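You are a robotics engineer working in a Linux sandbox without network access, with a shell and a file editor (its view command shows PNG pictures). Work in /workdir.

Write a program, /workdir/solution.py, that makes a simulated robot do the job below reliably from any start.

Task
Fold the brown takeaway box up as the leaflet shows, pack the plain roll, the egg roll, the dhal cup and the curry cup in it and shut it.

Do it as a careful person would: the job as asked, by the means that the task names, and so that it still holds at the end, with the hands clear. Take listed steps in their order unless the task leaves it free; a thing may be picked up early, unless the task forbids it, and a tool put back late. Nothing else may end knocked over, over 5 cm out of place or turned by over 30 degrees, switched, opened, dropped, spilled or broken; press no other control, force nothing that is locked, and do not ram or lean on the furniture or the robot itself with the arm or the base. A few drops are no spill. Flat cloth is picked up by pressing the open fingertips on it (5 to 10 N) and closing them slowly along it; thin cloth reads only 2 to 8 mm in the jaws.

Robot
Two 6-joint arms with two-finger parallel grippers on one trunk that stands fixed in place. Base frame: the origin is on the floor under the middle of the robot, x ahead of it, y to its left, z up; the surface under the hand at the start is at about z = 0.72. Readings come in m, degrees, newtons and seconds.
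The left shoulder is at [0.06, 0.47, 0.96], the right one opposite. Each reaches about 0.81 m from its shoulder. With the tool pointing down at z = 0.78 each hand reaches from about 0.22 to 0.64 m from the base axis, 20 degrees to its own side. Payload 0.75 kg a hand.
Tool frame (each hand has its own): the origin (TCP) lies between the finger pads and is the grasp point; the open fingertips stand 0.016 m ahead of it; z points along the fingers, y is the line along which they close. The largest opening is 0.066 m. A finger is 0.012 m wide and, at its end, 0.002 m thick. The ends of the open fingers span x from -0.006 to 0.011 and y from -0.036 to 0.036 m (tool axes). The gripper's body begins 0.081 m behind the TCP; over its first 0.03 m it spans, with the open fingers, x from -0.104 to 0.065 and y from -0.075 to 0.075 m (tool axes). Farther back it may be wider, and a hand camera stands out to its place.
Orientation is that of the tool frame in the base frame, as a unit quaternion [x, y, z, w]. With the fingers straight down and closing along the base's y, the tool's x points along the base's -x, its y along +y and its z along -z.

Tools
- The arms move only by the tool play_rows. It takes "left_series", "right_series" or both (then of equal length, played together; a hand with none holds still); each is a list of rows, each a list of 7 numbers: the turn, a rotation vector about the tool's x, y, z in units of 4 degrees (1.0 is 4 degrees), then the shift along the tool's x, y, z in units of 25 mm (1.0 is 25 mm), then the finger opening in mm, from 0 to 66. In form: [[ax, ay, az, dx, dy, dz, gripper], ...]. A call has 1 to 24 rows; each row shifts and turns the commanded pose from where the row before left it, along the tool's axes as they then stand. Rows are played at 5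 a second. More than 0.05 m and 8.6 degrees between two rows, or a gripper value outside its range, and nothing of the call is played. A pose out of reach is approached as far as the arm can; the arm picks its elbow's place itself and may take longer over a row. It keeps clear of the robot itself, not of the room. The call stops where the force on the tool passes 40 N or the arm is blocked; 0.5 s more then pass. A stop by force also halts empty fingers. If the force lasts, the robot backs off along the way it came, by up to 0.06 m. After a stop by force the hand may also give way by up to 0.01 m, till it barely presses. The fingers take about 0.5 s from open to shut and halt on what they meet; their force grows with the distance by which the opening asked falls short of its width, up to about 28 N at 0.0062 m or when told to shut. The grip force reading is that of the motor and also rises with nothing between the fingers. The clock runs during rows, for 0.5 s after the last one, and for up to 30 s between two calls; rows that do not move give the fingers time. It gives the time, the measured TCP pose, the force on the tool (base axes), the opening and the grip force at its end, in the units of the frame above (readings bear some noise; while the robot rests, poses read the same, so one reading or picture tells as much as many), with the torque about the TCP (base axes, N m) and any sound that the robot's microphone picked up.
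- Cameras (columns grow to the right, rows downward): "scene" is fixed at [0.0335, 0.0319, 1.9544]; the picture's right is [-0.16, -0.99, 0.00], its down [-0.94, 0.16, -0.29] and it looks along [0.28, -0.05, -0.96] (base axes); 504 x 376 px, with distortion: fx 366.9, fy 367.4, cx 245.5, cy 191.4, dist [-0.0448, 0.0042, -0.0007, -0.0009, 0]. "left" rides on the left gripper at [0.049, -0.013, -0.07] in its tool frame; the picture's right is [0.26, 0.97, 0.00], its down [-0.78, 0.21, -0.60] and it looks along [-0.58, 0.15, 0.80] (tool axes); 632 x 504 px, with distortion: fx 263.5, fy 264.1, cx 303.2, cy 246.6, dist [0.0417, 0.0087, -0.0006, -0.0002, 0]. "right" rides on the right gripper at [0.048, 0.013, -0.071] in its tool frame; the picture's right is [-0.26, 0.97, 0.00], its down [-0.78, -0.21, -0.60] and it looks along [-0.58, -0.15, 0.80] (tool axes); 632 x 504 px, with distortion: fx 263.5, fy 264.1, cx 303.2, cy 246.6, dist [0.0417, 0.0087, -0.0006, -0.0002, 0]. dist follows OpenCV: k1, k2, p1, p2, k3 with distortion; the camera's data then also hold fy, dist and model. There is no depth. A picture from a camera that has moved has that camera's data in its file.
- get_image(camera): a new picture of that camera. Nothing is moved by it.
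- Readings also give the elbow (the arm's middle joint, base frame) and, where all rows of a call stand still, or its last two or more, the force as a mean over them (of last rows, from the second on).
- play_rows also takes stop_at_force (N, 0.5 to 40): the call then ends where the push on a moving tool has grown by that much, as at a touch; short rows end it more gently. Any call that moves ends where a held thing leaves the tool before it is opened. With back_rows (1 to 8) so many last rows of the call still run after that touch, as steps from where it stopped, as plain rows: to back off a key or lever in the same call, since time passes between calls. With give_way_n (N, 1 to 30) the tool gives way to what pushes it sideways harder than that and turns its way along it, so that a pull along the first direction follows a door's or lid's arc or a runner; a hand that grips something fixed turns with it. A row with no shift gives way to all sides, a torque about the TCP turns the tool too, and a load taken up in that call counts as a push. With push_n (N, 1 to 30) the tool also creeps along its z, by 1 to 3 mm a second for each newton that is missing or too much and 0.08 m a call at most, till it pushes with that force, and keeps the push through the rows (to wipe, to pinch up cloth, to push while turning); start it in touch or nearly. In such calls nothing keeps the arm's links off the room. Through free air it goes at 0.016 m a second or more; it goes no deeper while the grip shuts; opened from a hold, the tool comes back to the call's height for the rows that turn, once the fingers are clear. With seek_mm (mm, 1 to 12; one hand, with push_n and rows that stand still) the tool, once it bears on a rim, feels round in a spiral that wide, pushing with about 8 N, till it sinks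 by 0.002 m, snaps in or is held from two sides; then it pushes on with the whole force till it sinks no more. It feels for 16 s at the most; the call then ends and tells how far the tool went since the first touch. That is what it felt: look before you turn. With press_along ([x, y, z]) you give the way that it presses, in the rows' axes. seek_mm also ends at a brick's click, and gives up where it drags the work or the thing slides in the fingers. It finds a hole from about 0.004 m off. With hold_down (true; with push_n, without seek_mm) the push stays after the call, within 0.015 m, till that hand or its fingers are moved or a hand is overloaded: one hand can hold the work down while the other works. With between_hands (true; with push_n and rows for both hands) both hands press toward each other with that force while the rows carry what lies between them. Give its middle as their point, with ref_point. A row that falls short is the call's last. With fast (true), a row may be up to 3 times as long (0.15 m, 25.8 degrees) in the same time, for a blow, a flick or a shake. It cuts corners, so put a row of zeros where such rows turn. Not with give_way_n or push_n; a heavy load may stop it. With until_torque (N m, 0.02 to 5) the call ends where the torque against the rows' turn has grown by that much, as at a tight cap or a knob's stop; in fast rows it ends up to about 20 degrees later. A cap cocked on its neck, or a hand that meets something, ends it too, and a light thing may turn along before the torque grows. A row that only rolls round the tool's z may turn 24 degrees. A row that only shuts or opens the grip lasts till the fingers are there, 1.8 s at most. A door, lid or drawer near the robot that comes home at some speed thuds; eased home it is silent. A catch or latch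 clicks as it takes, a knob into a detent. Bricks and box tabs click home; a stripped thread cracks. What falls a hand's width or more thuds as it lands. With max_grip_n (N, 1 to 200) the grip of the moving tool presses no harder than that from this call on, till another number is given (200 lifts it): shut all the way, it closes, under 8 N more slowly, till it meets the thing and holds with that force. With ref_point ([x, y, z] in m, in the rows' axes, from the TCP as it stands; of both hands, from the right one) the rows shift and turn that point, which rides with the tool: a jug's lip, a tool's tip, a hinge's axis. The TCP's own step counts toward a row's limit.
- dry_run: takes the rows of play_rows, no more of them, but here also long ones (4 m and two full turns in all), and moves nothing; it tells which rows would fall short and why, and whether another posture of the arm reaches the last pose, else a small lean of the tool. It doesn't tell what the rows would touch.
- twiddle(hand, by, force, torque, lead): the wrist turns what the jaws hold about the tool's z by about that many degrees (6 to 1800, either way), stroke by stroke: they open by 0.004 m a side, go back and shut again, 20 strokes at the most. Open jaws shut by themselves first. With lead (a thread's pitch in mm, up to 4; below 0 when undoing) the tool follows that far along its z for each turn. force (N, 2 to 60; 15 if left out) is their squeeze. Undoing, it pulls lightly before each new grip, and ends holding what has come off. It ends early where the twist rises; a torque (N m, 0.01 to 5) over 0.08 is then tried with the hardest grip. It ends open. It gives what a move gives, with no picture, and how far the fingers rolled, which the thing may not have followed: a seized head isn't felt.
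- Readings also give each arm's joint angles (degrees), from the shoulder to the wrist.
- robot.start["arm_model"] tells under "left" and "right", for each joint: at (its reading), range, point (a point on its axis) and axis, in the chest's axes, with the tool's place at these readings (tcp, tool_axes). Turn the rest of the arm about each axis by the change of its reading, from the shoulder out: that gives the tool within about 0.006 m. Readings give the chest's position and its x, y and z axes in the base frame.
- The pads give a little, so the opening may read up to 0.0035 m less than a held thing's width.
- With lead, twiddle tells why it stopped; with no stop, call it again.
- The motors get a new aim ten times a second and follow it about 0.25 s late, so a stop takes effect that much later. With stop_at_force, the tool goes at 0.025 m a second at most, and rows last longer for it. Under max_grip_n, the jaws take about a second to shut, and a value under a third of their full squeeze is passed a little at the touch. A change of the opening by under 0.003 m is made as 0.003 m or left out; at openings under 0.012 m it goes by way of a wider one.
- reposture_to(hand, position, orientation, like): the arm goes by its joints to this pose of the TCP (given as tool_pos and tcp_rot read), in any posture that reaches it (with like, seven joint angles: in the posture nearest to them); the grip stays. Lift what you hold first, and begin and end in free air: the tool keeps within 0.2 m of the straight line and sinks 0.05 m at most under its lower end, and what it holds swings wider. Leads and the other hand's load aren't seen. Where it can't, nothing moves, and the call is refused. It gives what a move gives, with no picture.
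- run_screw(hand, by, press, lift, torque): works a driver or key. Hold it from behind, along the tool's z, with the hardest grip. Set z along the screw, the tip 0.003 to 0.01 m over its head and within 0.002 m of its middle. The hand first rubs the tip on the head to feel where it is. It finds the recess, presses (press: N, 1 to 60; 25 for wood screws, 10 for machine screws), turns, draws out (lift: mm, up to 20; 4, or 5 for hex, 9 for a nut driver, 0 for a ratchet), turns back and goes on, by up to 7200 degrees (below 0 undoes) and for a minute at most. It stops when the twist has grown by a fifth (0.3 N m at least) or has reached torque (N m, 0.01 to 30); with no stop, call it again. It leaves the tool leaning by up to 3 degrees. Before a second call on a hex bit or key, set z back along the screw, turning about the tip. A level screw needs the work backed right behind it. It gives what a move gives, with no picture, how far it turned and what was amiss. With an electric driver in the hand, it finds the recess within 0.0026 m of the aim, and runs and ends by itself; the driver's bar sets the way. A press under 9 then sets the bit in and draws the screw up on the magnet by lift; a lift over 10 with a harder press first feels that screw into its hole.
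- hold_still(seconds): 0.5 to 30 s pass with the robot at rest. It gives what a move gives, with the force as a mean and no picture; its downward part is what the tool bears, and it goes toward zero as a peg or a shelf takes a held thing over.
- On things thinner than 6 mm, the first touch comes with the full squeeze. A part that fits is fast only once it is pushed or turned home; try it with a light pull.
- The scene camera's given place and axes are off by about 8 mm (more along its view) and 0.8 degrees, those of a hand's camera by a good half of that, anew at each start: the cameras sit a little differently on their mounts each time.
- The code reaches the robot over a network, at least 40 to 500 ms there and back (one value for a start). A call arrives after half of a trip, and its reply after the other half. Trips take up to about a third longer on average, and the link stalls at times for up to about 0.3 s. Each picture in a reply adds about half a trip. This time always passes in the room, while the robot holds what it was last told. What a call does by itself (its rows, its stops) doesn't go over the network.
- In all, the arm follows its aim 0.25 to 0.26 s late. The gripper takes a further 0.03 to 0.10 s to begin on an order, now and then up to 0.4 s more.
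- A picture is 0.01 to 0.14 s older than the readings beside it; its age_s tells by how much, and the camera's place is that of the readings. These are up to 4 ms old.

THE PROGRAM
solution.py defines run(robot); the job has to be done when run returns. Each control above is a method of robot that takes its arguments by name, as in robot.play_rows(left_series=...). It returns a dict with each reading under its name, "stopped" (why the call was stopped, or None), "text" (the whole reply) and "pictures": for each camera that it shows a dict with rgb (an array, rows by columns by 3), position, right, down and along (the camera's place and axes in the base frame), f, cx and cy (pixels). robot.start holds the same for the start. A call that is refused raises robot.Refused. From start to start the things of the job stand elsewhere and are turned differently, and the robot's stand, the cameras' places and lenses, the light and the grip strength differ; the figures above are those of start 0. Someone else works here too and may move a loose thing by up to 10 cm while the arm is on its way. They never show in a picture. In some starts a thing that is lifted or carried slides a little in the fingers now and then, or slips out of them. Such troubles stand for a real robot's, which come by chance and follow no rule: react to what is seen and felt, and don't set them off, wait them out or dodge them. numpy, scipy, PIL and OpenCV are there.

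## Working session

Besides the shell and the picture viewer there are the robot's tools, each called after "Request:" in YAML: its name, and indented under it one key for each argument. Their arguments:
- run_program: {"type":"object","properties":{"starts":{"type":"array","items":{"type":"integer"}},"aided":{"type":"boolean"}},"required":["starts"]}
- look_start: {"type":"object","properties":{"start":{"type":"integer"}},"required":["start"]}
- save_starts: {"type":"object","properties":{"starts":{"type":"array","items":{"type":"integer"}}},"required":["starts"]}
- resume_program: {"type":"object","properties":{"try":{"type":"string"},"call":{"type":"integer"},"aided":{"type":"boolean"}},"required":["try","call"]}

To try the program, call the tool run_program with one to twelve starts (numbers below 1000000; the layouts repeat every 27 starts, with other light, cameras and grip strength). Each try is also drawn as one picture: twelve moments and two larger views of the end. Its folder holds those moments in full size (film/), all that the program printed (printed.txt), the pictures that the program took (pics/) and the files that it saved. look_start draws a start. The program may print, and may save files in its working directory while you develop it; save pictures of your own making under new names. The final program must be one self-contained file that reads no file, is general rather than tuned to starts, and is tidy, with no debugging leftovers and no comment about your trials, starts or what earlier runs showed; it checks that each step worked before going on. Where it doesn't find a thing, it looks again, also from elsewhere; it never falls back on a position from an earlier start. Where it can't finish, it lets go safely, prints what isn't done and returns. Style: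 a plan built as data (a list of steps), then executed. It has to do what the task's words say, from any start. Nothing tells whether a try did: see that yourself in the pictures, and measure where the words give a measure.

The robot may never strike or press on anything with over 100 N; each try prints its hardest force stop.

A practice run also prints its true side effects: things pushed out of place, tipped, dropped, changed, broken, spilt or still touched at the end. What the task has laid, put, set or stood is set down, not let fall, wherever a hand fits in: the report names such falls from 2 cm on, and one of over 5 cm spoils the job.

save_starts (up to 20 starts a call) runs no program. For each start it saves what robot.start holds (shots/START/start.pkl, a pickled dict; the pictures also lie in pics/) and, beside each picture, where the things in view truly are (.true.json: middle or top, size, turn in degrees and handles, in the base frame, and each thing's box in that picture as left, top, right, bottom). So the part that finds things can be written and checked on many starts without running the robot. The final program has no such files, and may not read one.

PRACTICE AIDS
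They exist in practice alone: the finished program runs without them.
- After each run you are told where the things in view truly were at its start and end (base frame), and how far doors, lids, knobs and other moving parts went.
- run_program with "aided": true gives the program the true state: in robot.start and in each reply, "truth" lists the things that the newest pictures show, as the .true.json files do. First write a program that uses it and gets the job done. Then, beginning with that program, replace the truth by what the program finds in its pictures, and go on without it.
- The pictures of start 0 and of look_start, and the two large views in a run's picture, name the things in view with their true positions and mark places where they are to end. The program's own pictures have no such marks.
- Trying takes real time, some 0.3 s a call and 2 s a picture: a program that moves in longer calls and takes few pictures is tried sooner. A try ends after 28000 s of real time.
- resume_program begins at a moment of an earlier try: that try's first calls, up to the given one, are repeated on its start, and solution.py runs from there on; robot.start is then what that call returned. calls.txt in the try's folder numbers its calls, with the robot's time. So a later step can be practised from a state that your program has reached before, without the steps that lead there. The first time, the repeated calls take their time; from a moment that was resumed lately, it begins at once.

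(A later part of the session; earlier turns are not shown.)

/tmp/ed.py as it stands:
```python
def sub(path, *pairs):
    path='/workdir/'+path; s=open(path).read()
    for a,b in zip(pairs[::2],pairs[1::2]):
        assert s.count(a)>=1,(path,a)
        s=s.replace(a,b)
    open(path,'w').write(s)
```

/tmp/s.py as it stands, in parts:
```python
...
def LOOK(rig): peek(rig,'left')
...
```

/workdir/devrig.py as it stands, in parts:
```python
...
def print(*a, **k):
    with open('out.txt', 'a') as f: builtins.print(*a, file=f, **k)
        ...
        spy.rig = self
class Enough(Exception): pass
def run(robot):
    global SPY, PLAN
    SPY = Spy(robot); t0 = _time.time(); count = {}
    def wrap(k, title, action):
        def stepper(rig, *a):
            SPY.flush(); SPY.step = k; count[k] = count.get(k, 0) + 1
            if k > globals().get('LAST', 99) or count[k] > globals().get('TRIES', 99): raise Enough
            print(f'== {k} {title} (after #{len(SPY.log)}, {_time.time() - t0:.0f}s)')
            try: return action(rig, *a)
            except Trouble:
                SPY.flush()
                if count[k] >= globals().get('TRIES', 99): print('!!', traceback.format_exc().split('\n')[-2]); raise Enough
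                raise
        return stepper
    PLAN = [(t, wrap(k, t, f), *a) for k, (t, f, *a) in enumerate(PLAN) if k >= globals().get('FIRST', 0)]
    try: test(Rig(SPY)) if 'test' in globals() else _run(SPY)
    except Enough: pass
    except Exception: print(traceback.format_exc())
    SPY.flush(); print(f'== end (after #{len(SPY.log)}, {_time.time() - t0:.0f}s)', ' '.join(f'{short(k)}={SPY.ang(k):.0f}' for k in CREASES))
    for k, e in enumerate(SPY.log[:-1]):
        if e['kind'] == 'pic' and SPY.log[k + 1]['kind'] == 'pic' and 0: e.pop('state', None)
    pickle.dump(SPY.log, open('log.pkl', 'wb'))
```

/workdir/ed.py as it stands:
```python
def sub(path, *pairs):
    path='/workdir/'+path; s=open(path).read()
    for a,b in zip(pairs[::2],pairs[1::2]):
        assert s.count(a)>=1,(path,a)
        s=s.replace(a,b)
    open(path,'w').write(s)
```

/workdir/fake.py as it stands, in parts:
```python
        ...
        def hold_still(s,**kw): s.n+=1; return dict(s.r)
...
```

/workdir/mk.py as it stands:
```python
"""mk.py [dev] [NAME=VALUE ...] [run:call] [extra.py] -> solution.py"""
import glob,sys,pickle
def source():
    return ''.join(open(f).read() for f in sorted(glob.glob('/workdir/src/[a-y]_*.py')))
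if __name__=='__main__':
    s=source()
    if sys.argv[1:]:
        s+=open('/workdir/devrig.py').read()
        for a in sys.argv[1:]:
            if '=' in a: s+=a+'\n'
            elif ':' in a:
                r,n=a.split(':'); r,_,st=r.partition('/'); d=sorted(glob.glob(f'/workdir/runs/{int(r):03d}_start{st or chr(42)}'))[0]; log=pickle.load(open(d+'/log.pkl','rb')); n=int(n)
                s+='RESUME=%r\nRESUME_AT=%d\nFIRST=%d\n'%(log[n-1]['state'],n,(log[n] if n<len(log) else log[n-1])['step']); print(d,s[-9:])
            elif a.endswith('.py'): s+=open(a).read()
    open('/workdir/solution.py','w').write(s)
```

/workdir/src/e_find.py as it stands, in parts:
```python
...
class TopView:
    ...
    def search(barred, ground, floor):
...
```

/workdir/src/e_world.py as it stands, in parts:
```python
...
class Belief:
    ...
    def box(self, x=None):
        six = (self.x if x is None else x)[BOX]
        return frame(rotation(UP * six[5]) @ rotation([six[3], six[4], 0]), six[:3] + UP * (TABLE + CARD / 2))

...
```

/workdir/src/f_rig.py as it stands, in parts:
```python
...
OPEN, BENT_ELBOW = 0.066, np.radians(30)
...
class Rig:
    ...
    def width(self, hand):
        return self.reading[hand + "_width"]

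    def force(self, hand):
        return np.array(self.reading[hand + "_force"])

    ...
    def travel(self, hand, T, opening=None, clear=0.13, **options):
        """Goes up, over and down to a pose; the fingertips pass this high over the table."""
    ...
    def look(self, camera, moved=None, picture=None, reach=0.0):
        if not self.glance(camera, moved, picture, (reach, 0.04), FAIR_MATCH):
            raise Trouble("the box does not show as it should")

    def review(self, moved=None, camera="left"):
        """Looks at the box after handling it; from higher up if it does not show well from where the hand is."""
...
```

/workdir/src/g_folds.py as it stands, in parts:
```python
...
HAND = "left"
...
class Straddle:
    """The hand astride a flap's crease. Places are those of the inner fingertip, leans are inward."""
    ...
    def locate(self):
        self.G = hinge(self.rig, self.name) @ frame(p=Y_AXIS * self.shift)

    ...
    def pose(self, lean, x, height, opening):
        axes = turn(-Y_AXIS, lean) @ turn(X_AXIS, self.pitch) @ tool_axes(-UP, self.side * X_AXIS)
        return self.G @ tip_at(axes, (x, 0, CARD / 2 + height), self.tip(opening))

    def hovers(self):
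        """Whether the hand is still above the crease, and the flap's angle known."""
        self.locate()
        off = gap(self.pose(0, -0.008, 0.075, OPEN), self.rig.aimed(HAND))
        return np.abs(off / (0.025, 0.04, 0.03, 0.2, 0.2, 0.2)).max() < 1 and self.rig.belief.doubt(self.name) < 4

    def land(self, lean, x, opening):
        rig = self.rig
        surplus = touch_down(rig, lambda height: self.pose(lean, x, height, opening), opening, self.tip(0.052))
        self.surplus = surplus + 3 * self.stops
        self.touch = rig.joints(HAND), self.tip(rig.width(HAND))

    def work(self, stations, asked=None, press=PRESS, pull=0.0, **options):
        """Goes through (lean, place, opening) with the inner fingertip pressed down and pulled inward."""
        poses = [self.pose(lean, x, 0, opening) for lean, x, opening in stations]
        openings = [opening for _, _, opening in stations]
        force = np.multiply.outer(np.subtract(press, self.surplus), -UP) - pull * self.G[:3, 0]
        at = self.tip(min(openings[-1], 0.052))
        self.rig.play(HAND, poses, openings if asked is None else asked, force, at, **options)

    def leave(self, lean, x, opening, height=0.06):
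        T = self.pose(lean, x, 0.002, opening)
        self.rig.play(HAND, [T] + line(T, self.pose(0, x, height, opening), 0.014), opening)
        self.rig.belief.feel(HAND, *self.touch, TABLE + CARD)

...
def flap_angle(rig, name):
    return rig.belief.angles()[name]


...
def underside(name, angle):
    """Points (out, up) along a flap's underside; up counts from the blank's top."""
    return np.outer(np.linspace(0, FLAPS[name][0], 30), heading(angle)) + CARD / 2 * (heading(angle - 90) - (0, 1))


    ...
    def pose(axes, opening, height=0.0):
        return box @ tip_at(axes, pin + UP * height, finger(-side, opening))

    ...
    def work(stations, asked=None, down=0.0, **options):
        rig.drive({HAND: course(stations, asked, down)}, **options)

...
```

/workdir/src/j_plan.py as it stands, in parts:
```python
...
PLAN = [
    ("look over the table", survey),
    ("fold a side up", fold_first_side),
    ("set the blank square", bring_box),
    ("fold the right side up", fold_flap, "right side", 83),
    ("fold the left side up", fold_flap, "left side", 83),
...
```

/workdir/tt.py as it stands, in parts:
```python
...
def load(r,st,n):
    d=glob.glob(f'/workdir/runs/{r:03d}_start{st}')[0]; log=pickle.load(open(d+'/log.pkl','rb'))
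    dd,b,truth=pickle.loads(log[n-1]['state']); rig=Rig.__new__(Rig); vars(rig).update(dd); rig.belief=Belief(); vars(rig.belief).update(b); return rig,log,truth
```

```bash
cd /workdir; cat > a_.py <<'E'
import glob,re,numpy as np
rows=[]
for r in (79,81):
  for d in sorted(glob.glob(f'runs/{r:03d}_start*'),key=lambda d:int(d.split('start')[1])):
    L=open(d+'/out.txt').read().split('\n'); step=0; first=False
    for k,l in enumerate(L):
        m=re.match(r'== (\d+)',l)
        if m: step=int(m.group(1)); first=True
        if 'leave<stroke' in l and first:
            first=False
            W=[x for x in L[k-6:k] if 'work<stroke' in x]; t=[x for x in L[k-7:k] if 'touch_down' in x][-1]
            if len(W)!=4: continue
            P=[re.search(r' e(\S+) F(\S+) w([\d.]+)/(\d+)',x).groups() for x in [t]+W[:3]]
            rows.append((step if step>4 else 1,float(P[2][2])-float(P[3][2])>10,'%s %s '%(d[5:].replace('_start','/'),t.split()[0])+' | '.join('e%s F%s w%s/%s'%p for p in P)))
for s in (17,):
    for x in sorted(rows):
        if x[0]==s: print('FAIL' if x[1] else 'ok  ',x[2])
for x in sorted(rows):
    if x[0]!=17 and x[1]: print(x[0],'FAIL',x[2])
print({s:(sum(x[1] for x in rows if x[0]==s),sum(x[0]==s for x in rows)) for s in (1,17,19,20)})
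E
python3 a_.py
```

```text
ok   079/29 #373 e1,-1,-1 F-2,0,16 w58.5/0 | e-1,-1,-1 F6,1,16 w50.3/6 | e-2,0,-1 F8,3,26 w50.3/7 | e-7,0,-1 F14,0,26 w49.5/14
ok   079/32 #389 e1,-4,-1 F-6,2,18 w59.4/1 | e-2,-4,0 F6,2,14 w51.0/9 | e-2,-4,0 F9,4,25 w51.0/8 | e-6,-4,-1 F13,2,29 w49.8/13
ok   079/40 #400 e1,0,0 F-4,1,17 w58.7/1 | e-1,0,0 F7,1,15 w51.5/9 | e-2,0,-1 F11,3,27 w51.5/8 | e-5,0,0 F18,3,27 w50.4/14
ok   079/42 #405 e0,-3,-1 F-2,2,15 w59.2/1 | e-2,-4,-1 F7,1,15 w52.7/7 | e-1,-4,-1 F12,3,23 w52.4/7 | e-6,-4,-1 F16,0,25 w51.3/14
ok   079/49 #371 e0,0,-2 F-4,2,17 w58.8/0 | e-3,0,-2 F9,1,15 w52.2/9 | e-3,0,-3 F13,2,25 w52.2/9 | e-7,0,-2 F16,0,26 w51.0/13
ok   079/50 #409 e1,0,-1 F-6,3,17 w58.9/0 | e-2,-2,-1 F6,1,15 w51.3/6 | e-2,-2,-2 F12,3,25 w51.2/6 | e-6,-2,-1 F14,2,26 w49.9/14
ok   081/51 #401 e1,-1,2 F-2,-2,19 w58.4/0 | e0,0,2 F7,-2,15 w50.7/8 | e0,0,1 F8,-2,25 w50.7/7 | e-4,0,1 F16,1,28 w49.3/13
ok   081/55 #381 e1,-1,-1 F-5,2,16 w58.8/0 | e-2,-2,-1 F8,1,15 w51.2/7 | e-2,-2,-1 F10,1,23 w51.2/8 | e-8,-2,-2 F15,1,26 w50.0/15
ok   081/56 #380 e1,0,-1 F5,0,15 w58.9/0 | e-3,-1,-1 F10,1,16 w51.1/8 | e-4,0,-1 F11,1,26 w51.1/8 | e-8,1,-1 F15,1,25 w50.1/14
ok   081/61 #377 e0,0,-1 F-4,3,16 w58.8/0 | e-5,-1,-2 F6,1,16 w51.4/8 | e-5,-1,-2 F6,3,25 w51.4/7 | e-9,-1,-2 F13,1,26 w50.0/14
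ok   081/63 #396 e2,-2,0 F-3,2,17 w58.5/0 | e-1,-3,1 F6,2,16 w49.2/8 | e-3,-3,0 F9,3,26 w49.2/7 | e-6,-2,0 F14,3,28 w48.3/14
ok   081/64 #395 e1,-1,-1 F-5,1,18 w59.4/1 | e-2,-1,-1 F9,2,13 w52.2/8 | e-1,-1,-1 F12,2,25 w52.2/8 | e-7,-1,-1 F13,1,29 w51.0/15
ok   081/67 #395 e0,1,-1 F-2,2,16 w59.2/1 | e-2,-1,0 F10,2,15 w51.7/9 | e-3,0,-1 F11,2,26 w51.7/9 | e-7,-1,-1 F17,3,28 w50.5/13
ok   081/68 #413 e1,0,0 F-3,0,21 w59.0/1 | e0,-1,0 F8,1,14 w51.2/6 | e0,-1,0 F11,1,24 w51.2/7 | e-5,-1,0 F15,-1,26 w50.2/13
ok   081/69 #375 e1,0,0 F-3,3,18 w59.1/0 | e-2,-2,0 F5,3,15 w51.2/9 | e-3,-2,0 F11,4,26 w51.2/10 | e-6,-1,0 F11,1,29 w49.8/13
FAIL 079/27 #377 e1,0,-2 F-3,1,15 w59.2/0 | e-2,0,-2 F6,1,17 w49.7/9 | e-3,0,-2 F7,2,26 w49.7/9 | e-13,-1,-5 F0,-1,32 w32.2/0
FAIL 079/34 #377 e1,-1,0 F-5,1,18 w59.2/1 | e0,0,0 F6,1,17 w51.4/6 | e-1,0,0 F12,1,22 w51.4/5 | e-16,-1,-4 F5,1,27 w31.3/0
FAIL 079/37 #390 e0,0,-1 F-1,2,17 w59.2/0 | e-1,-1,-1 F7,2,15 w51.8/7 | e-2,-1,-2 F11,3,27 w51.8/6 | e-14,-1,-4 F4,0,31 w33.7/0
FAIL 079/44 #356 e0,-2,-2 F-1,1,17 w58.6/0 | e-2,-1,-2 F7,3,15 w51.2/9 | e-3,-1,-2 F12,3,25 w51.2/8 | e-16,-2,-5 F4,-1,31 w29.8/0
FAIL 079/45 #386 e1,-1,-1 F1,2,15 w59.0/0 | e-2,-1,0 F8,2,17 w50.4/7 | e-3,-1,-1 F9,5,26 w50.4/6 | e-14,-2,-4 F6,2,32 w31.8/0
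FAIL 079/47 #375 e0,0,-1 F0,1,18 w58.8/0 | e-1,0,-1 F8,1,15 w51.1/6 | e-1,0,0 F11,4,25 w51.1/7 | e-14,0,-4 F3,1,31 w31.1/0
FAIL 081/65 #396 e1,0,0 F-2,1,15 w58.9/0 | e-3,-1,0 F7,2,16 w50.7/7 | e-4,-1,-1 F9,3,26 w50.7/8 | e-15,-1,-3 F1,4,32 w32.2/0
FAIL 081/66 #382 e0,0,-1 F-4,2,14 w59.1/1 | e-2,0,-1 F8,2,16 w52.2/6 | e-2,0,-1 F14,3,26 w52.2/6 | e-16,-1,-5 F3,2,32 w30.8/0
1 FAIL 079/42 #31 e2,0,0 F-1,1,15 w66.0/0 | e-1,1,-1 F7,-3,19 w56.4/9 | e-2,1,-1 F12,-5,21 w56.4/9 | e-13,2,-4 F8,-1,26 w41.8/0
1 FAIL 081/51 #34 e1,0,1 F-4,3,25 w65.5/0 | e2,0,2 F-7,2,23 w59.6/8 | e1,0,1 F-11,1,24 w59.5/8 | e11,0,-2 F-3,0,7 w40.0/0
19 FAIL 081/51 #457 e2,0,1 F-5,-3,26 w58.2/0 | e2,0,2 F-10,-1,26 w52.8/8 | e1,0,1 F-11,-1,23 w52.8/9 | e12,0,-2 F-3,0,10 w31.5/0
20 FAIL 079/29 #489 e3,1,0 F-2,-1,11 w60.1/0 | e2,0,0 F6,5,23 w50.7/8 | e2,0,0 F9,5,21 w50.7/9 | e-2,-13,-3 F2,3,26 w30.0/0
20 FAIL 081/55 #487 e3,1,1 F-4,-2,16 w58.4/1 | e4,1,1 F4,4,25 w50.0/8 | e3,0,1 F5,4,22 w49.6/8 | e1,-13,-2 F0,3,25 w29.6/0
{1: (2, 46), 17: (8, 23), 19: (1, 23), 20: (2, 22)}
```

```bash
cd /workdir; cat > a_.py <<'E'
from ed import sub
sub('mk.py',"""s+='RESUME=%r\\nRESUME_AT=%d\\nFIRST=%d\\n'%(log[n-1]['state'],n,(log[n] if n<len(log) else log[n-1])['step']); print(d,s[-9:])""",
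"""r=log[n-1]['r']; s+='STATES.append((%r,%r,%d,%d))\\n'%([float(v) for v in list(r['left_joint angles'])+list(r['right_joint angles'])+[r['t']]],log[n-1]['state'],n,(log[n] if n<len(log) else log[n-1])['step']); print(d,s[-9:].strip())""")
sub('devrig.py',"""    global SPY, PLAN
""","""    global SPY, PLAN, RESUME, RESUME_AT, FIRST
    if STATES:
        r = robot.start; key = np.r_[r['left_joint angles'], r['right_joint angles'], r['t']]
        _, RESUME, RESUME_AT, first = min(STATES, key=lambda s: np.abs(key - s[0]).sum()); FIRST = globals().get('FIRST', first)
""","class Enough(Exception): pass","class Enough(Exception): pass\nSTATES = []")
E
python3 a_.py; for s in 79/47:17 81/66:17 79/45:17 79/44:17 79/42:1 78/28:1 78/43:3 78/30:1; do echo -n "$s "; python3 sm.py ${s%:*} s${s#*:} | grep -m1 -B1 touch_down | head -1 | cut -c1-60; done
cat > x_stroke.py <<'E'
def stroke(hand, lean):
    rig, name = hand.rig, hand.name
    span = underside(name, flap_angle(rig, name))[-1, 0]
    opening = min(OPEN, span + 0.014)
    inside = (opening - span) / 2
    hand.land(DIP, -inside, opening)
    hand.work([(DIP - 0.5, -inside, span + inside)] * 7, [opening] + [span - 0.01] * 6, pull=3, max_grip_n=9)
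    held = rig.width(HAND)
    x = min(span - held, -0.004)
    fresh = flap_angle(rig, name) < 13  # a fresh crease is stiffest
    extra = np.clip(24 - 3 * hand.stops - rig.force(HAND)[2], 0, 10) * fresh
    hand.work([(DIP, x, held)] * PRE, span - 0.013, 28 + extra, pull=5, **({'max_grip_n': 13 + extra / 4} if PRE > 2 else {}))
    leans = np.linspace(0, lean, int(lean / 4.5) + 2)
    leans = np.r_[leans, [lean] * 4]
    press = np.interp(leans, [18, 40], [28 + extra, 22])
    hand.work([(t, x, held) for t in leans], span - 0.013, press, 7 + extra / 4, max_grip_n=13 + extra / 4)
    back = max(0.0, 0.6 * lean - 10)
    leans = np.linspace(lean, back, int((lean - back) / 7) + 2)[1:]
    hand.work([(t, x, held) for t in leans] + [(back, x, OPEN)] * 2,
              [span - 0.013] * len(leans) + [OPEN] * 2, 22, max_grip_n=8)
    hand.leave(back, x - 0.002, OPEN)
    return max(flap_angle(rig, name) + lean / 4, lean / 2)
def test(rig):
    name = PLAN[0][2] if len(PLAN[0]) > 2 else "right side" if rig.belief.box()[0, 3] < 0.43 else "left side"
    hand = Straddle(rig, name)
    for lean in (17, 55):
        hand.locate()
        rig.review({name: stroke(hand, lean)})
        if not hand.hovers():
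            rig.travel(HAND, hand.pose(0, -0.008, 0.075, OPEN), OPEN, 0.11); rig.look(HAND)
E
```

```text
79/47:17 #373 LOOK l m0.86 at 414,236,0 err -1,-3,0.3
81/66:17 #380 LOOK l m0.89 at 407,207,0 err 4,-1,0.1
79/45:17 #384 LOOK l m0.89 at 416,268,1 err 4,-6,-0.5
79/44:17 #354 LOOK l m0.92 at 411,207,1 err 5,-2,0.1
79/42:1 #29 LOOK l m0.78 at 380,241,10 err 0,1,-0.5
78/28:1 #38 LOOK l m0.78 at 390,240,34 err 0,2,-0.0
78/43:3 #102 LOOK l m0.77 at 415,238,-0 err 5,-3,-0.0
78/30:1 #32 LOOK l m0.82 at 395,292,-34 err 4,-7,-0.3
```

```bash
cd /workdir; python3 mk.py dev 79/47:373 81/66:380 79/45:384 79/42:29 DIP=-2 PRE=5 x_stroke.py; sed -n '373p' runs/079_start47/calls.txt
```

```text
373 845.4 s get_imageTraceback (most recent call last):
  File "/workdir/mk.py", line 13, in <module>
    r=log[n-1]['r']; s+='STATES.append((%r,%r,%d,%d))\n'%([float(v) for v in list(r['left_joint angles'])+list(r['right_joint angles'])+[r['t']]],log[n-1]['state'],n,(log[n] if n<len(log) else log[n-1])['step']); print(d,s[-9:].strip())
                                                                                  ~^^^^^^^^^^^^^^^^^^^^^
KeyError: 'left_joint angles'
```

Request:
resume_program:
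  try: "079_start47"
  call: 373
  aided: true

```text
start 47: the program ran to its end; ended at 852 s after 4 calls; force stops 0; side effects: none; picture: runs/082_start47/film.png
truly, at the start (base frame, m): brown takeaway box middle [0.396, 0.225, 0.721], turned 22.0 degrees; plain roll middle [0.481, 0.006, 0.733], turned -90.0 degrees; brown takeaway box inside top [0.396, 0.227, 0.723], turned 22.0 degrees; egg roll middle [0.53, -0.081, 0.733], turned -97.0 degrees; dhal cup middle [0.423, -0.098, 0.734], turned 15.0 degrees; curry cup middle [0.316, -0.016, 0.734], turned 175.0 degrees; brown takeaway box back wall middle [0.356, 0.326, 0.721], turned to -0.0 degrees (shut 90.0, open 0.0); brown takeaway box right side middle [0.511, 0.271, 0.721], turned to 0.0 degrees (shut 90.0, open 0.0); brown takeaway box right back ear middle [0.471, 0.371, 0.721], turned to 0.0 degrees (shut 90.0, open 0.0); brown takeaway box front wall middle [0.436, 0.125, 0.721], turned to -0.0 degrees (shut 90.0, open 0.0); brown takeaway box left side middle [0.282, 0.18, 0.721], turned to 0.0 degrees (shut 90.0, open 0.0); brown takeaway box lid middle [0.318, 0.422, 0.721], turned to -0.0 degrees (shut 90.0, open 0.0); brown takeaway box left back ear middle [0.242, 0.28, 0.721], turned to 0.0 degrees (shut 90.0, open 0.0); brown takeaway box right front ear middle [0.55, 0.171, 0.721], turned to -0.0 degrees (shut 90.0, open 0.0); brown takeaway box right lid wing middle [0.422, 0.466, 0.721], turned to 0.0 degrees (shut 90.0, open 0.0); brown takeaway box wall top middle [0.447, 0.097, 0.721], turned to -0.0 degrees (shut 90.0, open 0.0)
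truly, at the end (base frame, m): brown takeaway box middle [0.415, 0.239, 0.722], turned 0.0 degrees; plain roll middle [0.482, 0.005, 0.733], turned -90.0 degrees; brown takeaway box inside top [0.415, 0.241, 0.723], turned 0.0 degrees; egg roll middle [0.53, -0.081, 0.733], turned -97.0 degrees; dhal cup middle [0.423, -0.098, 0.734], turned 15.0 degrees; curry cup middle [0.316, -0.016, 0.734], turned 175.0 degrees; brown takeaway box lid flap middle [0.413, 0.549, 0.722], turned to 0.1 degrees (shut 90.0, open 0.0); yellow day tag middle [0.202, 0.693, 0.748], turned -90.0 degrees; brown takeaway box left lid wing middle [0.301, 0.453, 0.722], turned to 0.0 degrees (shut 90.0, open 0.0); blue tub lid middle [0.395, 0.71, 0.736], turned 0.0 degrees; brown takeaway box lid middle [0.414, 0.45, 0.721], turned to 0.1 degrees (shut 90.0, open 0.0); peg holder middle [0.202, 0.735, 0.729], turned -90.0 degrees; brown takeaway box left back ear middle [0.347, 0.319, 0.749], turned to 84.8 degrees (shut 90.0, open 0.0); brown takeaway box right lid wing middle [0.526, 0.454, 0.722], turned to 0.1 degrees (shut 90.0, open 0.0); brown takeaway box back wall middle [0.414, 0.347, 0.722], turned to -0.1 degrees (shut 90.0, open 0.0); folded orange t-shirt middle [0.469, -0.322, 0.749], turned -89.0 degrees
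truly, parts that move: brown takeaway box back wall turns from 90 (shut) to 0 (open) degrees: -0 at the start, -1.9 to 0.3 on the way, -0.1 at the end; brown takeaway box right side turns from 90 (shut) to 0 (open) degrees: 0 at the start, 0 to 138.6 on the way, 88.9 at the end; brown takeaway box right back ear turns from 90 (shut) to 0 (open) degrees: 0 at the start, -8.2 to 152.8 on the way, 90.2 at the end; brown takeaway box front wall turns from 90 (shut) to 0 (open) degrees: -0 at the start, -0 to 90.6 on the way, 89.5 at the end; brown takeaway box left side turns from 90 (shut) to 0 (open) degrees: 0 at the start, 0 to 139.4 on the way, 88.9 at the end; brown takeaway box lid turns from 90 (shut) to 0 (open) degrees: -0 at the start, -0.7 to 0.1 on the way, 0.1 at the end; brown takeaway box left back ear turns from 90 (shut) to 0 (open) degrees: 0 at the start, -9.9 to 147.7 on the way, 84.8 at the end; brown takeaway box right front ear turns from 90 (shut) to 0 (open) degrees: -0 at the start, -8.2 to 143.7 on the way, 89.6 at the end
```

Request:
resume_program:
  try: "081_start66"
  call: 380
  aided: true

```text
start 66: the program ran to its end; ended at 843 s after 3 calls; force stops 0; side effects: none; picture: runs/083_start66/film.png
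truly, at the start (base frame, m): brown takeaway box middle [0.384, 0.166, 0.721], turned -10.0 degrees; plain roll middle [0.425, -0.055, 0.734], turned 85.0 degrees; brown takeaway box inside top [0.384, 0.168, 0.723], turned -10.0 degrees; egg roll middle [0.567, -0.107, 0.733], turned 73.0 degrees; dhal cup middle [0.344, -0.146, 0.734], turned -123.0 degrees; curry cup middle [0.453, -0.131, 0.734], turned 146.0 degrees; brown takeaway box left side middle [0.263, 0.188, 0.721], turned to -0.0 degrees (shut 90.0, open 0.0); folded orange t-shirt middle [0.469, -0.372, 0.749], turned -89.0 degrees; brown takeaway box front wall middle [0.365, 0.059, 0.721], turned to -0.0 degrees (shut 90.0, open 0.0); brown takeaway box left front ear middle [0.244, 0.082, 0.722], turned to -0.0 degrees (shut 90.0, open 0.0); brown takeaway box wall top middle [0.359, 0.03, 0.721], turned to -0.0 degrees (shut 90.0, open 0.0); folded orange t-shirt middle [0.476, -0.369, 0.729], turned -91.0 degrees; brown takeaway box inner wall middle [0.354, 0.001, 0.721], turned to -0.0 degrees (shut 90.0, open 0.0); brown takeaway box back wall middle [0.403, 0.273, 0.721], turned to -0.0 degrees (shut 90.0, open 0.0); brown takeaway box left back ear middle [0.282, 0.294, 0.721], turned to 0.0 degrees (shut 90.0, open 0.0); brown takeaway box right side middle [0.505, 0.144, 0.721], turned to 0.0 degrees (shut 90.0, open 0.0)
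truly, at the end (base frame, m): brown takeaway box middle [0.403, 0.208, 0.722], turned 0.0 degrees; plain roll middle [0.425, -0.056, 0.733], turned 85.0 degrees; brown takeaway box inside top [0.403, 0.209, 0.723], turned 0.0 degrees; egg roll middle [0.567, -0.107, 0.733], turned 73.0 degrees; dhal cup middle [0.344, -0.146, 0.734], turned -123.0 degrees; curry cup middle [0.453, -0.131, 0.734], turned 146.0 degrees; blue tub lid middle [0.395, 0.66, 0.736], turned 0.0 degrees; brown takeaway box lid flap middle [0.402, 0.517, 0.722], turned to 0.0 degrees (shut 90.0, open 0.0); peg holder middle [0.202, 0.685, 0.729], turned -90.0 degrees; brown takeaway box left lid wing middle [0.29, 0.422, 0.722], turned to 0.0 degrees (shut 90.0, open 0.0); brown takeaway box lid middle [0.402, 0.419, 0.721], turned to 0.1 degrees (shut 90.0, open 0.0); folded orange t-shirt middle [0.469, -0.372, 0.749], turned -89.0 degrees; brown takeaway box right lid wing middle [0.515, 0.422, 0.722], turned to 0.0 degrees (shut 90.0, open 0.0); folded orange t-shirt middle [0.476, -0.369, 0.729], turned -91.0 degrees; brown takeaway box left back ear middle [0.335, 0.287, 0.749], turned to 87.9 degrees (shut 90.0, open 0.0); brown takeaway box back wall middle [0.403, 0.316, 0.722], turned to -0.1 degrees (shut 90.0, open 0.0)
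truly, parts that move: brown takeaway box left side turns from 90 (shut) to 0 (open) degrees: -0 at the start, -0 to 143.5 on the way, 88.9 at the end; brown takeaway box front wall turns from 90 (shut) to 0 (open) degrees: -0 at the start, -0 to 90.6 on the way, 89.5 at the end; brown takeaway box left front ear turns from 90 (shut) to 0 (open) degrees: -0 at the start, -20.1 to 151.3 on the way, 89.6 at the end; brown takeaway box wall top turns from 90 (shut) to 0 (open) degrees: -0 at the start, -0 to 98.3 on the way, 81 at the end; brown takeaway box inner wall turns from 90 (shut) to 0 (open) degrees: -0 at the start, -0 to 109.2 on the way, 98.1 at the end; brown takeaway box back wall turns from 90 (shut) to 0 (open) degrees: -0 at the start, -2 to 0.3 on the way, -0.1 at the end; brown takeaway box left back ear turns from 90 (shut) to 0 (open) degrees: 0 at the start, -20.1 to 149.4 on the way, 87.9 at the end; brown takeaway box right side turns from 90 (shut) to 0 (open) degrees: 0 at the start, 0 to 137.8 on the way, 88.8 at the end
```

Request:
resume_program:
  try: "079_start42"
  call: 29
  aided: true

```text
start 42: the program ran to its end; ended at 71 s after 3 calls; force stops 0; side effects: none; picture: runs/084_start42/film.png
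truly, at the start (base frame, m): brown takeaway box middle [0.38, 0.24, 0.721], turned 11.0 degrees; plain roll middle [0.536, 0.005, 0.733], turned -106.0 degrees; brown takeaway box inside top [0.38, 0.241, 0.723], turned 11.0 degrees; egg roll middle [0.453, -0.104, 0.733], turned -84.0 degrees; dhal cup middle [0.329, -0.025, 0.734], turned 146.0 degrees; curry cup middle [0.429, -0.027, 0.734], turned 96.0 degrees; brown takeaway box inner wall middle [0.411, 0.075, 0.721], turned to -0.0 degrees (shut 90.0, open 0.0); brown takeaway box back wall middle [0.361, 0.346, 0.721], turned to -0.0 degrees (shut 90.0, open 0.0); folded orange t-shirt middle [0.469, -0.322, 0.749], turned -89.0 degrees; brown takeaway box right side middle [0.502, 0.262, 0.721], turned to 0.0 degrees (shut 90.0, open 0.0); brown takeaway box right back ear middle [0.482, 0.368, 0.721], turned to 0.0 degrees (shut 90.0, open 0.0); folded orange t-shirt middle [0.476, -0.319, 0.729], turned -91.0 degrees; brown takeaway box wall top middle [0.406, 0.104, 0.721], turned to -0.0 degrees (shut 90.0, open 0.0); brown takeaway box lid middle [0.342, 0.447, 0.721], turned to -0.0 degrees (shut 90.0, open 0.0); brown takeaway box front wall middle [0.4, 0.133, 0.721], turned to -0.0 degrees (shut 90.0, open 0.0); brown takeaway box left side middle [0.259, 0.217, 0.721], turned to 0.0 degrees (shut 90.0, open 0.0)
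truly, at the end (base frame, m): brown takeaway box middle [0.38, 0.24, 0.721], turned 11.0 degrees; plain roll middle [0.536, 0.005, 0.733], turned -106.0 degrees; brown takeaway box inside top [0.38, 0.241, 0.723], turned 11.0 degrees; egg roll middle [0.453, -0.104, 0.733], turned -84.0 degrees; dhal cup middle [0.329, -0.025, 0.734], turned 146.0 degrees; curry cup middle [0.429, -0.027, 0.734], turned 96.0 degrees; brown takeaway box lid flap middle [0.324, 0.544, 0.721], turned to 0.0 degrees (shut 90.0, open 0.0); yellow day tag middle [0.202, 0.693, 0.748], turned -90.0 degrees; blue tub lid middle [0.395, 0.71, 0.736], turned 0.0 degrees; brown takeaway box lid middle [0.342, 0.447, 0.721], turned to -0.0 degrees (shut 90.0, open 0.0); brown takeaway box right lid wing middle [0.452, 0.471, 0.721], turned to 0.0 degrees (shut 90.0, open 0.0); brown takeaway box left lid wing middle [0.231, 0.43, 0.721], turned to 0.0 degrees (shut 90.0, open 0.0); peg holder middle [0.202, 0.735, 0.729], turned -90.0 degrees; brown takeaway box back wall middle [0.361, 0.346, 0.721], turned to -0.0 degrees (shut 90.0, open 0.0); folded orange t-shirt middle [0.469, -0.322, 0.749], turned -89.0 degrees; brown takeaway box right back ear middle [0.482, 0.368, 0.721], turned to 0.0 degrees (shut 90.0, open 0.0)
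truly, parts that move: brown takeaway box inner wall turns from 90 (shut) to 0 (open) degrees: -0 at the start, -0 to -0 on the way, -0 at the end; brown takeaway box back wall turns from 90 (shut) to 0 (open) degrees: -0 at the start, -0 to -0 on the way, -0 at the end; brown takeaway box right side turns from 90 (shut) to 0 (open) degrees: 0 at the start, 0 to 0 on the way, 0 at the end; brown takeaway box right back ear turns from 90 (shut) to 0 (open) degrees: 0 at the start, 0 to 0 on the way, 0 at the end; brown takeaway box wall top turns from 90 (shut) to 0 (open) degrees: -0 at the start, -0 to -0 on the way, -0 at the end; brown takeaway box lid turns from 90 (shut) to 0 (open) degrees: -0 at the start, -0 to -0 on the way, -0 at the end; brown takeaway box front wall turns from 90 (shut) to 0 (open) degrees: -0 at the start, -0 to -0 on the way, -0 at the end; brown takeaway box left side turns from 90 (shut) to 0 (open) degrees: 0 at the start, 0 to 0 on the way, 0 at the end
```

```bash
cd /workdir; for d in $(ls -d runs/08[2-9]*); do echo $d; grep -E "work<|LOOK|Error" $d/out.txt | sed -E 's/ (CC|DC|ER|PR|RS|LS|[RL][FB]E|FW|WT|IW|BW|LF|LLW|lid)=[-0-9,]*//g' | cut -c1-110; done
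```

```text
runs/082_start47
KeyError: 'right'
runs/083_start66
KeyError: 'right'
runs/084_start42
KeyError: 'right'
```

```bash
cd /workdir; cat > a_.py <<'E'
from ed import sub
sub('mk.py',"r=log[n-1]['r']; s+=","r=pickle.loads(log[n-1]['state'])[0]['reading']; s+=","list(r['left_joint angles'])+list(r['right_joint angles'])","list(r['left_tool_pos'])+list(r['right_tool_pos'])","+[r['t']]]","+[r['t']/100]]")
sub('devrig.py',"np.r_[r['left_joint angles'], r['right_joint angles'], r['t']]","np.r_[r['left_tool_pos'], r['right_tool_pos'], r['t'] / 100]")
E
python3 a_.py; python3 mk.py dev 79/47:373 81/66:380 79/42:29 DIP=-2 PRE=5 x_stroke.py; tail -32 solution.py | cut -c1-100 | head -8; python3 -c "
import pickle; log=pickle.load(open('runs/079_start42/log.pkl','rb')); print(list(log[28]['r']))"; python3 -c "import solution"
```

```text
/workdir/runs/079_start47 373,17))
/workdir/runs/081_start66 380,17))
/workdir/runs/079_start42 ',29,1))
DIP=-2
PRE=5
def stroke(hand, lean):
    rig, name = hand.rig, hand.name
    span = underside(name, flap_angle(rig, name))[-1, 0]
    opening = min(OPEN, span + 0.014)
    inside = (opening - span) / 2
    hand.land(DIP, -inside, opening)
['stopped', 'text', 'taken', 'truth']
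```

```bash
cd /workdir; python3 - <<'E'
from ed import sub
sub('devrig.py',"r = robot.start; key","r = robot.start if 'left_tool_pos' in robot.start else robot.hold_still(seconds=0.5); key")
E
python3 mk.py dev 79/47:373 81/66:380 79/42:29 DIP=-2 PRE=5 x_stroke.py && python3 -c "import solution"; cat > sh.sh <<'E'
for d in $(ls -d runs/* | tail -$1); do echo $d; grep -E "${2:-work<|LOOK}|Error|^!!|Traceback" $d/out.txt | sed -E 's/ (CC|DC|ER|PR|[RL][FB]E|FW|WT|IW)=[-0-9,()?]*//g' | cut -c1-${3:-110}; done
E
```

```text
/workdir/runs/079_start47 373,17))
/workdir/runs/081_start66 380,17))
/workdir/runs/079_start42 ',29,1))
```

Request:
resume_program:
  try: "079_start47"
  call: 373
  aided: true

```text
start 47: the program ran to its end; ended at 895 s after 20 calls; force stops 0; side effects: none; picture: runs/085_start47/film.png
truly, at the start (base frame, m): brown takeaway box middle [0.396, 0.225, 0.721], turned 22.0 degrees; plain roll middle [0.481, 0.006, 0.733], turned -90.0 degrees; brown takeaway box inside top [0.396, 0.227, 0.723], turned 22.0 degrees; egg roll middle [0.53, -0.081, 0.733], turned -97.0 degrees; dhal cup middle [0.423, -0.098, 0.734], turned 15.0 degrees; curry cup middle [0.316, -0.016, 0.734], turned 175.0 degrees; brown takeaway box back wall middle [0.356, 0.326, 0.721], turned to -0.0 degrees (shut 90.0, open 0.0); brown takeaway box right side middle [0.511, 0.271, 0.721], turned to 0.0 degrees (shut 90.0, open 0.0); brown takeaway box right back ear middle [0.471, 0.371, 0.721], turned to 0.0 degrees (shut 90.0, open 0.0); brown takeaway box front wall middle [0.436, 0.125, 0.721], turned to -0.0 degrees (shut 90.0, open 0.0); brown takeaway box left side middle [0.282, 0.18, 0.721], turned to 0.0 degrees (shut 90.0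, open 0.0); brown takeaway box lid middle [0.318, 0.422, 0.721], turned to -0.0 degrees (shut 90.0, open 0.0); brown takeaway box left back ear middle [0.242, 0.28, 0.721], turned to 0.0 degrees (shut 90.0, open 0.0); brown takeaway box right front ear middle [0.55, 0.171, 0.721], turned to -0.0 degrees (shut 90.0, open 0.0); brown takeaway box right lid wing middle [0.422, 0.466, 0.721], turned to 0.0 degrees (shut 90.0, open 0.0); brown takeaway box wall top middle [0.447, 0.097, 0.721], turned to -0.0 degrees (shut 90.0, open 0.0)
truly, at the end (base frame, m): brown takeaway box middle [0.417, 0.233, 0.722], turned 3.0 degrees; plain roll middle [0.482, 0.005, 0.733], turned -90.0 degrees; brown takeaway box inside top [0.417, 0.234, 0.723], turned 3.0 degrees; egg roll middle [0.53, -0.081, 0.733], turned -97.0 degrees; dhal cup middle [0.423, -0.098, 0.734], turned 15.0 degrees; curry cup middle [0.316, -0.016, 0.734], turned 175.0 degrees; brown takeaway box right lid wing middle [0.518, 0.453, 0.725], turned to 10.6 degrees (shut 90.0, open 0.0); brown takeaway box lid middle [0.407, 0.444, 0.721], turned to 0.0 degrees (shut 90.0, open 0.0); brown takeaway box right back ear middle [0.481, 0.314, 0.749], turned to 90.1 degrees (shut 90.0, open 0.0); brown takeaway box lid flap middle [0.402, 0.542, 0.722], turned to 0.1 degrees (shut 90.0, open 0.0); brown takeaway box back wall middle [0.412, 0.341, 0.722], turned to -0.0 degrees (shut 90.0, open 0.0); brown takeaway box right side middle [0.514, 0.238, 0.748], turned to 88.8 degrees (shut 90.0, open 0.0); brown takeaway box left back ear middle [0.346, 0.31, 0.749], turned to 84.8 degrees (shut 90.0, open 0.0); brown takeaway box left lid wing middle [0.294, 0.441, 0.722], turned to 0.0 degrees (shut 90.0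, open 0.0); blue tub lid middle [0.395, 0.71, 0.736], turned 0.0 degrees; brown takeaway box left side middle [0.321, 0.228, 0.748], turned to 88.8 degrees (shut 90.0, open 0.0)
truly, parts that move: brown takeaway box back wall turns from 90 (shut) to 0 (open) degrees: -0 at the start, -0.1 to -0 on the way, -0 at the end; brown takeaway box right side turns from 90 (shut) to 0 (open) degrees: 0 at the start, 0 to 88.9 on the way, 88.8 at the end; brown takeaway box right back ear turns from 90 (shut) to 0 (open) degrees: 0 at the start, 0 to 90.2 on the way, 90.1 at the end; brown takeaway box front wall turns from 90 (shut) to 0 (open) degrees: -0 at the start, -0 to 89.5 on the way, 89.5 at the end; brown takeaway box left side turns from 90 (shut) to 0 (open) degrees: 0 at the start, 0 to 88.9 on the way, 88.8 at the end; brown takeaway box lid turns from 90 (shut) to 0 (open) degrees: -0 at the start, -0 to 0.1 on the way, 0 at the end; brown takeaway box left back ear turns from 90 (shut) to 0 (open) degrees: 0 at the start, 0 to 84.8 on the way, 84.8 at the end; brown takeaway box right front ear turns from 90 (shut) to 0 (open) degrees: -0 at the start, -0 to -0 on the way, -0 at the end
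```

Request:
resume_program:
  try: "081_start66"
  call: 380
  aided: true

```text
start 66: the program ran to its end; ended at 877 s after 16 calls; force stops 0; side effects: none; picture: runs/086_start66/film.png
truly, at the start (base frame, m): brown takeaway box middle [0.384, 0.166, 0.721], turned -10.0 degrees; plain roll middle [0.425, -0.055, 0.734], turned 85.0 degrees; brown takeaway box inside top [0.384, 0.168, 0.723], turned -10.0 degrees; egg roll middle [0.567, -0.107, 0.733], turned 73.0 degrees; dhal cup middle [0.344, -0.146, 0.734], turned -123.0 degrees; curry cup middle [0.453, -0.131, 0.734], turned 146.0 degrees; brown takeaway box left side middle [0.263, 0.188, 0.721], turned to -0.0 degrees (shut 90.0, open 0.0); folded orange t-shirt middle [0.469, -0.372, 0.749], turned -89.0 degrees; brown takeaway box front wall middle [0.365, 0.059, 0.721], turned to -0.0 degrees (shut 90.0, open 0.0); brown takeaway box left front ear middle [0.244, 0.082, 0.722], turned to -0.0 degrees (shut 90.0, open 0.0); brown takeaway box wall top middle [0.359, 0.03, 0.721], turned to -0.0 degrees (shut 90.0, open 0.0); folded orange t-shirt middle [0.476, -0.369, 0.729], turned -91.0 degrees; brown takeaway box inner wall middle [0.354, 0.001, 0.721], turned to -0.0 degrees (shut 90.0, open 0.0); brown takeaway box back wall middle [0.403, 0.273, 0.721], turned to -0.0 degrees (shut 90.0, open 0.0); brown takeaway box left back ear middle [0.282, 0.294, 0.721], turned to 0.0 degrees (shut 90.0, open 0.0); brown takeaway box right side middle [0.505, 0.144, 0.721], turned to 0.0 degrees (shut 90.0, open 0.0)
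truly, at the end (base frame, m): brown takeaway box middle [0.418, 0.201, 0.722], turned 4.0 degrees; plain roll middle [0.425, -0.056, 0.733], turned 85.0 degrees; brown takeaway box inside top [0.418, 0.203, 0.723], turned 4.0 degrees; egg roll middle [0.567, -0.107, 0.733], turned 73.0 degrees; dhal cup middle [0.344, -0.146, 0.734], turned -123.0 degrees; curry cup middle [0.453, -0.131, 0.734], turned 146.0 degrees; brown takeaway box right lid wing middle [0.515, 0.423, 0.722], turned to 0.6 degrees (shut 90.0, open 0.0); brown takeaway box lid middle [0.403, 0.412, 0.721], turned to 0.0 degrees (shut 90.0, open 0.0); brown takeaway box right back ear middle [0.48, 0.284, 0.749], turned to 90.6 degrees (shut 90.0, open 0.0); brown takeaway box lid flap middle [0.396, 0.51, 0.722], turned to 0.1 degrees (shut 90.0, open 0.0); brown takeaway box back wall middle [0.41, 0.309, 0.722], turned to -0.0 degrees (shut 90.0, open 0.0); brown takeaway box right side middle [0.514, 0.208, 0.748], turned to 88.8 degrees (shut 90.0, open 0.0); brown takeaway box left back ear middle [0.345, 0.276, 0.749], turned to 87.9 degrees (shut 90.0, open 0.0); brown takeaway box left lid wing middle [0.29, 0.408, 0.722], turned to 0.0 degrees (shut 90.0, open 0.0); blue tub lid middle [0.395, 0.66, 0.736], turned 0.0 degrees; leaflet middle [0.767, 0.246, 0.841], turned -92.0 degrees
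truly, parts that move: brown takeaway box left side turns from 90 (shut) to 0 (open) degrees: -0 at the start, -0 to 88.8 on the way, 88.8 at the end; brown takeaway box front wall turns from 90 (shut) to 0 (open) degrees: -0 at the start, -0 to -0 on the way, -0 at the end; brown takeaway box left front ear turns from 90 (shut) to 0 (open) degrees: -0 at the start, -0 to -0 on the way, -0 at the end; brown takeaway box wall top turns from 90 (shut) to 0 (open) degrees: -0 at the start, -0 to -0 on the way, -0 at the end; brown takeaway box inner wall turns from 90 (shut) to 0 (open) degrees: -0 at the start, -0 to -0 on the way, -0 at the end; brown takeaway box back wall turns from 90 (shut) to 0 (open) degrees: -0 at the start, -0.1 to -0 on the way, -0 at the end; brown takeaway box left back ear turns from 90 (shut) to 0 (open) degrees: 0 at the start, 0 to 87.9 on the way, 87.9 at the end; brown takeaway box right side turns from 90 (shut) to 0 (open) degrees: 0 at the start, 0 to 88.8 on the way, 88.8 at the end
```

```bash
cd /workdir; bash sh.sh 2
```

```text
runs/085_start47
#376 work<stroke l 110,228,2 e-1,-2,-1 F8,2,15 w50.3/8 | box=415,237,0
#377 work<stroke l 111,228,3 e-1,-2,-1 F12,1,26 w49.2/15 |
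#378 work<stroke l 97,228,7 e-13,-2,-4 F4,1,30 w30.7/0 | box=418,235,2
#379 work<stroke l 117,227,3 e-3,-3,-2 F-6,0,23 w65.9/0 |
#381 LOOK l m0.83 BAD at 417,232,2 err -1,-3,-0.3 RLW=-4(2)
#383 LOOK l m0.85 at 416,230,2 err -2,-5,-0.1 RLW=8(2)?
#383 LOOK l m0.82 at 417,232,2 err -1,-3,-0.3 RLW=-2(2)
#385 LOOK l m0.85 at 417,232,2 err -1,-3,-0.3 RLW=-3(2)
#388 work<stroke l 108,229,3 e-3,-1,-1 F6,3,16 w50.7/9 | box=417,233,2
#389 work<stroke l 109,229,3 e-3,-2,-2 F10,3,26 w50.0/15 | RLW=2
#390 work<stroke l 91,228,16 e-8,-2,-10 F5,-2,23 w29.2/0 | box=420,230,4 RLW=11
#391 work<stroke l 114,227,17 e-2,-3,-1 F-6,1,24 w64.8/0 | box=418,232,3
#393 LOOK l m0.86 at 416,231,3 err -1,-2,-0.3 RLW=2(11)
runs/086_start66
#383 work<stroke l 109,230,2 e-2,0,-1 F7,2,14 w52.0/10 | box=402,206,0
#384 work<stroke l 108,230,2 e-3,0,-2 F11,2,26 w51.7/16 |
#385 work<stroke l 93,229,7 e-17,-1,-5 F2,0,35 w30.4/0 | box=406,203,2
#386 work<stroke l 116,227,3 e-2,-3,-1 F-6,1,23 w66.0/0 | box=408,203,2
#388 LOOK l m0.91 at 412,203,2 err 4,0,-0.1 RLW=-5(0)
#391 work<stroke l 109,230,2 e-2,0,-1 F5,3,16 w52.2/6 |
#392 work<stroke l 109,230,2 e-2,0,-1 F11,2,25 w52.0/12 |
#393 work<stroke l 85,228,15 e-13,-2,-10 F1,-2,22 w29.7/0 | box=413,199,4
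#394 work<stroke l 115,229,16 e1,-1,-1 F1,1,19 w64.4/0 | box=418,201,4
#396 LOOK l m0.90 at 421,202,4 err 3,1,0.0 RLW=-4(1)
```

```bash
cd /workdir; sed -i 's/leans = np.linspace(0, lean, int(lean \/ 4.5) + 2)/leans = np.linspace(DIP + 2, lean, int((lean - DIP - 2) \/ 4.5) + 2)/' x_stroke.py; python3 mk.py dev 79/47:373 81/66:380 79/42:29 DIP=-4 PRE=2 x_stroke.py && python3 -c "import solution"
```

```text
/workdir/runs/079_start47 373,17))
/workdir/runs/081_start66 380,17))
/workdir/runs/079_start42 ',29,1))
```

Request:
resume_program:
  try: "081_start66"
  call: 380
  aided: true

```text
start 66: the program ran to its end; ended at 874 s after 16 calls; force stops 0; side effects: none; picture: runs/087_start66/film.png
truly, at the start (base frame, m): brown takeaway box middle [0.384, 0.166, 0.721], turned -10.0 degrees; plain roll middle [0.425, -0.055, 0.734], turned 85.0 degrees; brown takeaway box inside top [0.384, 0.168, 0.723], turned -10.0 degrees; egg roll middle [0.567, -0.107, 0.733], turned 73.0 degrees; dhal cup middle [0.344, -0.146, 0.734], turned -123.0 degrees; curry cup middle [0.453, -0.131, 0.734], turned 146.0 degrees; brown takeaway box left side middle [0.263, 0.188, 0.721], turned to -0.0 degrees (shut 90.0, open 0.0); folded orange t-shirt middle [0.469, -0.372, 0.749], turned -89.0 degrees; brown takeaway box front wall middle [0.365, 0.059, 0.721], turned to -0.0 degrees (shut 90.0, open 0.0); brown takeaway box left front ear middle [0.244, 0.082, 0.722], turned to -0.0 degrees (shut 90.0, open 0.0); brown takeaway box wall top middle [0.359, 0.03, 0.721], turned to -0.0 degrees (shut 90.0, open 0.0); folded orange t-shirt middle [0.476, -0.369, 0.729], turned -91.0 degrees; brown takeaway box inner wall middle [0.354, 0.001,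 0.721], turned to -0.0 degrees (shut 90.0, open 0.0); brown takeaway box back wall middle [0.403, 0.273, 0.721], turned to -0.0 degrees (shut 90.0, open 0.0); brown takeaway box left back ear middle [0.282, 0.294, 0.721], turned to 0.0 degrees (shut 90.0, open 0.0); brown takeaway box right side middle [0.505, 0.144, 0.721], turned to 0.0 degrees (shut 90.0, open 0.0)
truly, at the end (base frame, m): brown takeaway box middle [0.42, 0.208, 0.722], turned 4.0 degrees; plain roll middle [0.425, -0.056, 0.733], turned 85.0 degrees; brown takeaway box inside top [0.42, 0.209, 0.723], turned 4.0 degrees; egg roll middle [0.567, -0.107, 0.733], turned 73.0 degrees; dhal cup middle [0.344, -0.146, 0.734], turned -123.0 degrees; curry cup middle [0.453, -0.131, 0.734], turned 146.0 degrees; brown takeaway box right lid wing middle [0.516, 0.43, 0.726], turned to 11.5 degrees (shut 90.0, open 0.0); brown takeaway box lid middle [0.405, 0.418, 0.721], turned to 0.0 degrees (shut 90.0, open 0.0); brown takeaway box right back ear middle [0.482, 0.29, 0.749], turned to 90.6 degrees (shut 90.0, open 0.0); brown takeaway box lid flap middle [0.398, 0.517, 0.722], turned to 0.1 degrees (shut 90.0, open 0.0); brown takeaway box back wall middle [0.412, 0.316, 0.722], turned to -0.0 degrees (shut 90.0, open 0.0); brown takeaway box right side middle [0.517, 0.215, 0.748], turned to 88.8 degrees (shut 90.0, open 0.0); brown takeaway box left back ear middle [0.347, 0.282, 0.749], turned to 87.9 degrees (shut 90.0, open 0.0); brown takeaway box left lid wing middle [0.293, 0.414, 0.722], turned to 0.1 degrees (shut 90.0, open 0.0); blue tub lid middle [0.395, 0.66, 0.736], turned 0.0 degrees; leaflet middle [0.767, 0.246, 0.841], turned -92.0 degrees
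truly, parts that move: brown takeaway box left side turns from 90 (shut) to 0 (open) degrees: -0 at the start, -0 to 88.8 on the way, 88.8 at the end; brown takeaway box front wall turns from 90 (shut) to 0 (open) degrees: -0 at the start, -0 to -0 on the way, -0 at the end; brown takeaway box left front ear turns from 90 (shut) to 0 (open) degrees: -0 at the start, -0 to -0 on the way, -0 at the end; brown takeaway box wall top turns from 90 (shut) to 0 (open) degrees: -0 at the start, -0 to -0 on the way, -0 at the end; brown takeaway box inner wall turns from 90 (shut) to 0 (open) degrees: -0 at the start, -0 to -0 on the way, -0 at the end; brown takeaway box back wall turns from 90 (shut) to 0 (open) degrees: -0 at the start, -0.1 to -0 on the way, -0 at the end; brown takeaway box left back ear turns from 90 (shut) to 0 (open) degrees: 0 at the start, 0 to 87.9 on the way, 87.9 at the end; brown takeaway box right side turns from 90 (shut) to 0 (open) degrees: 0 at the start, 0 to 88.8 on the way, 88.8 at the end
```

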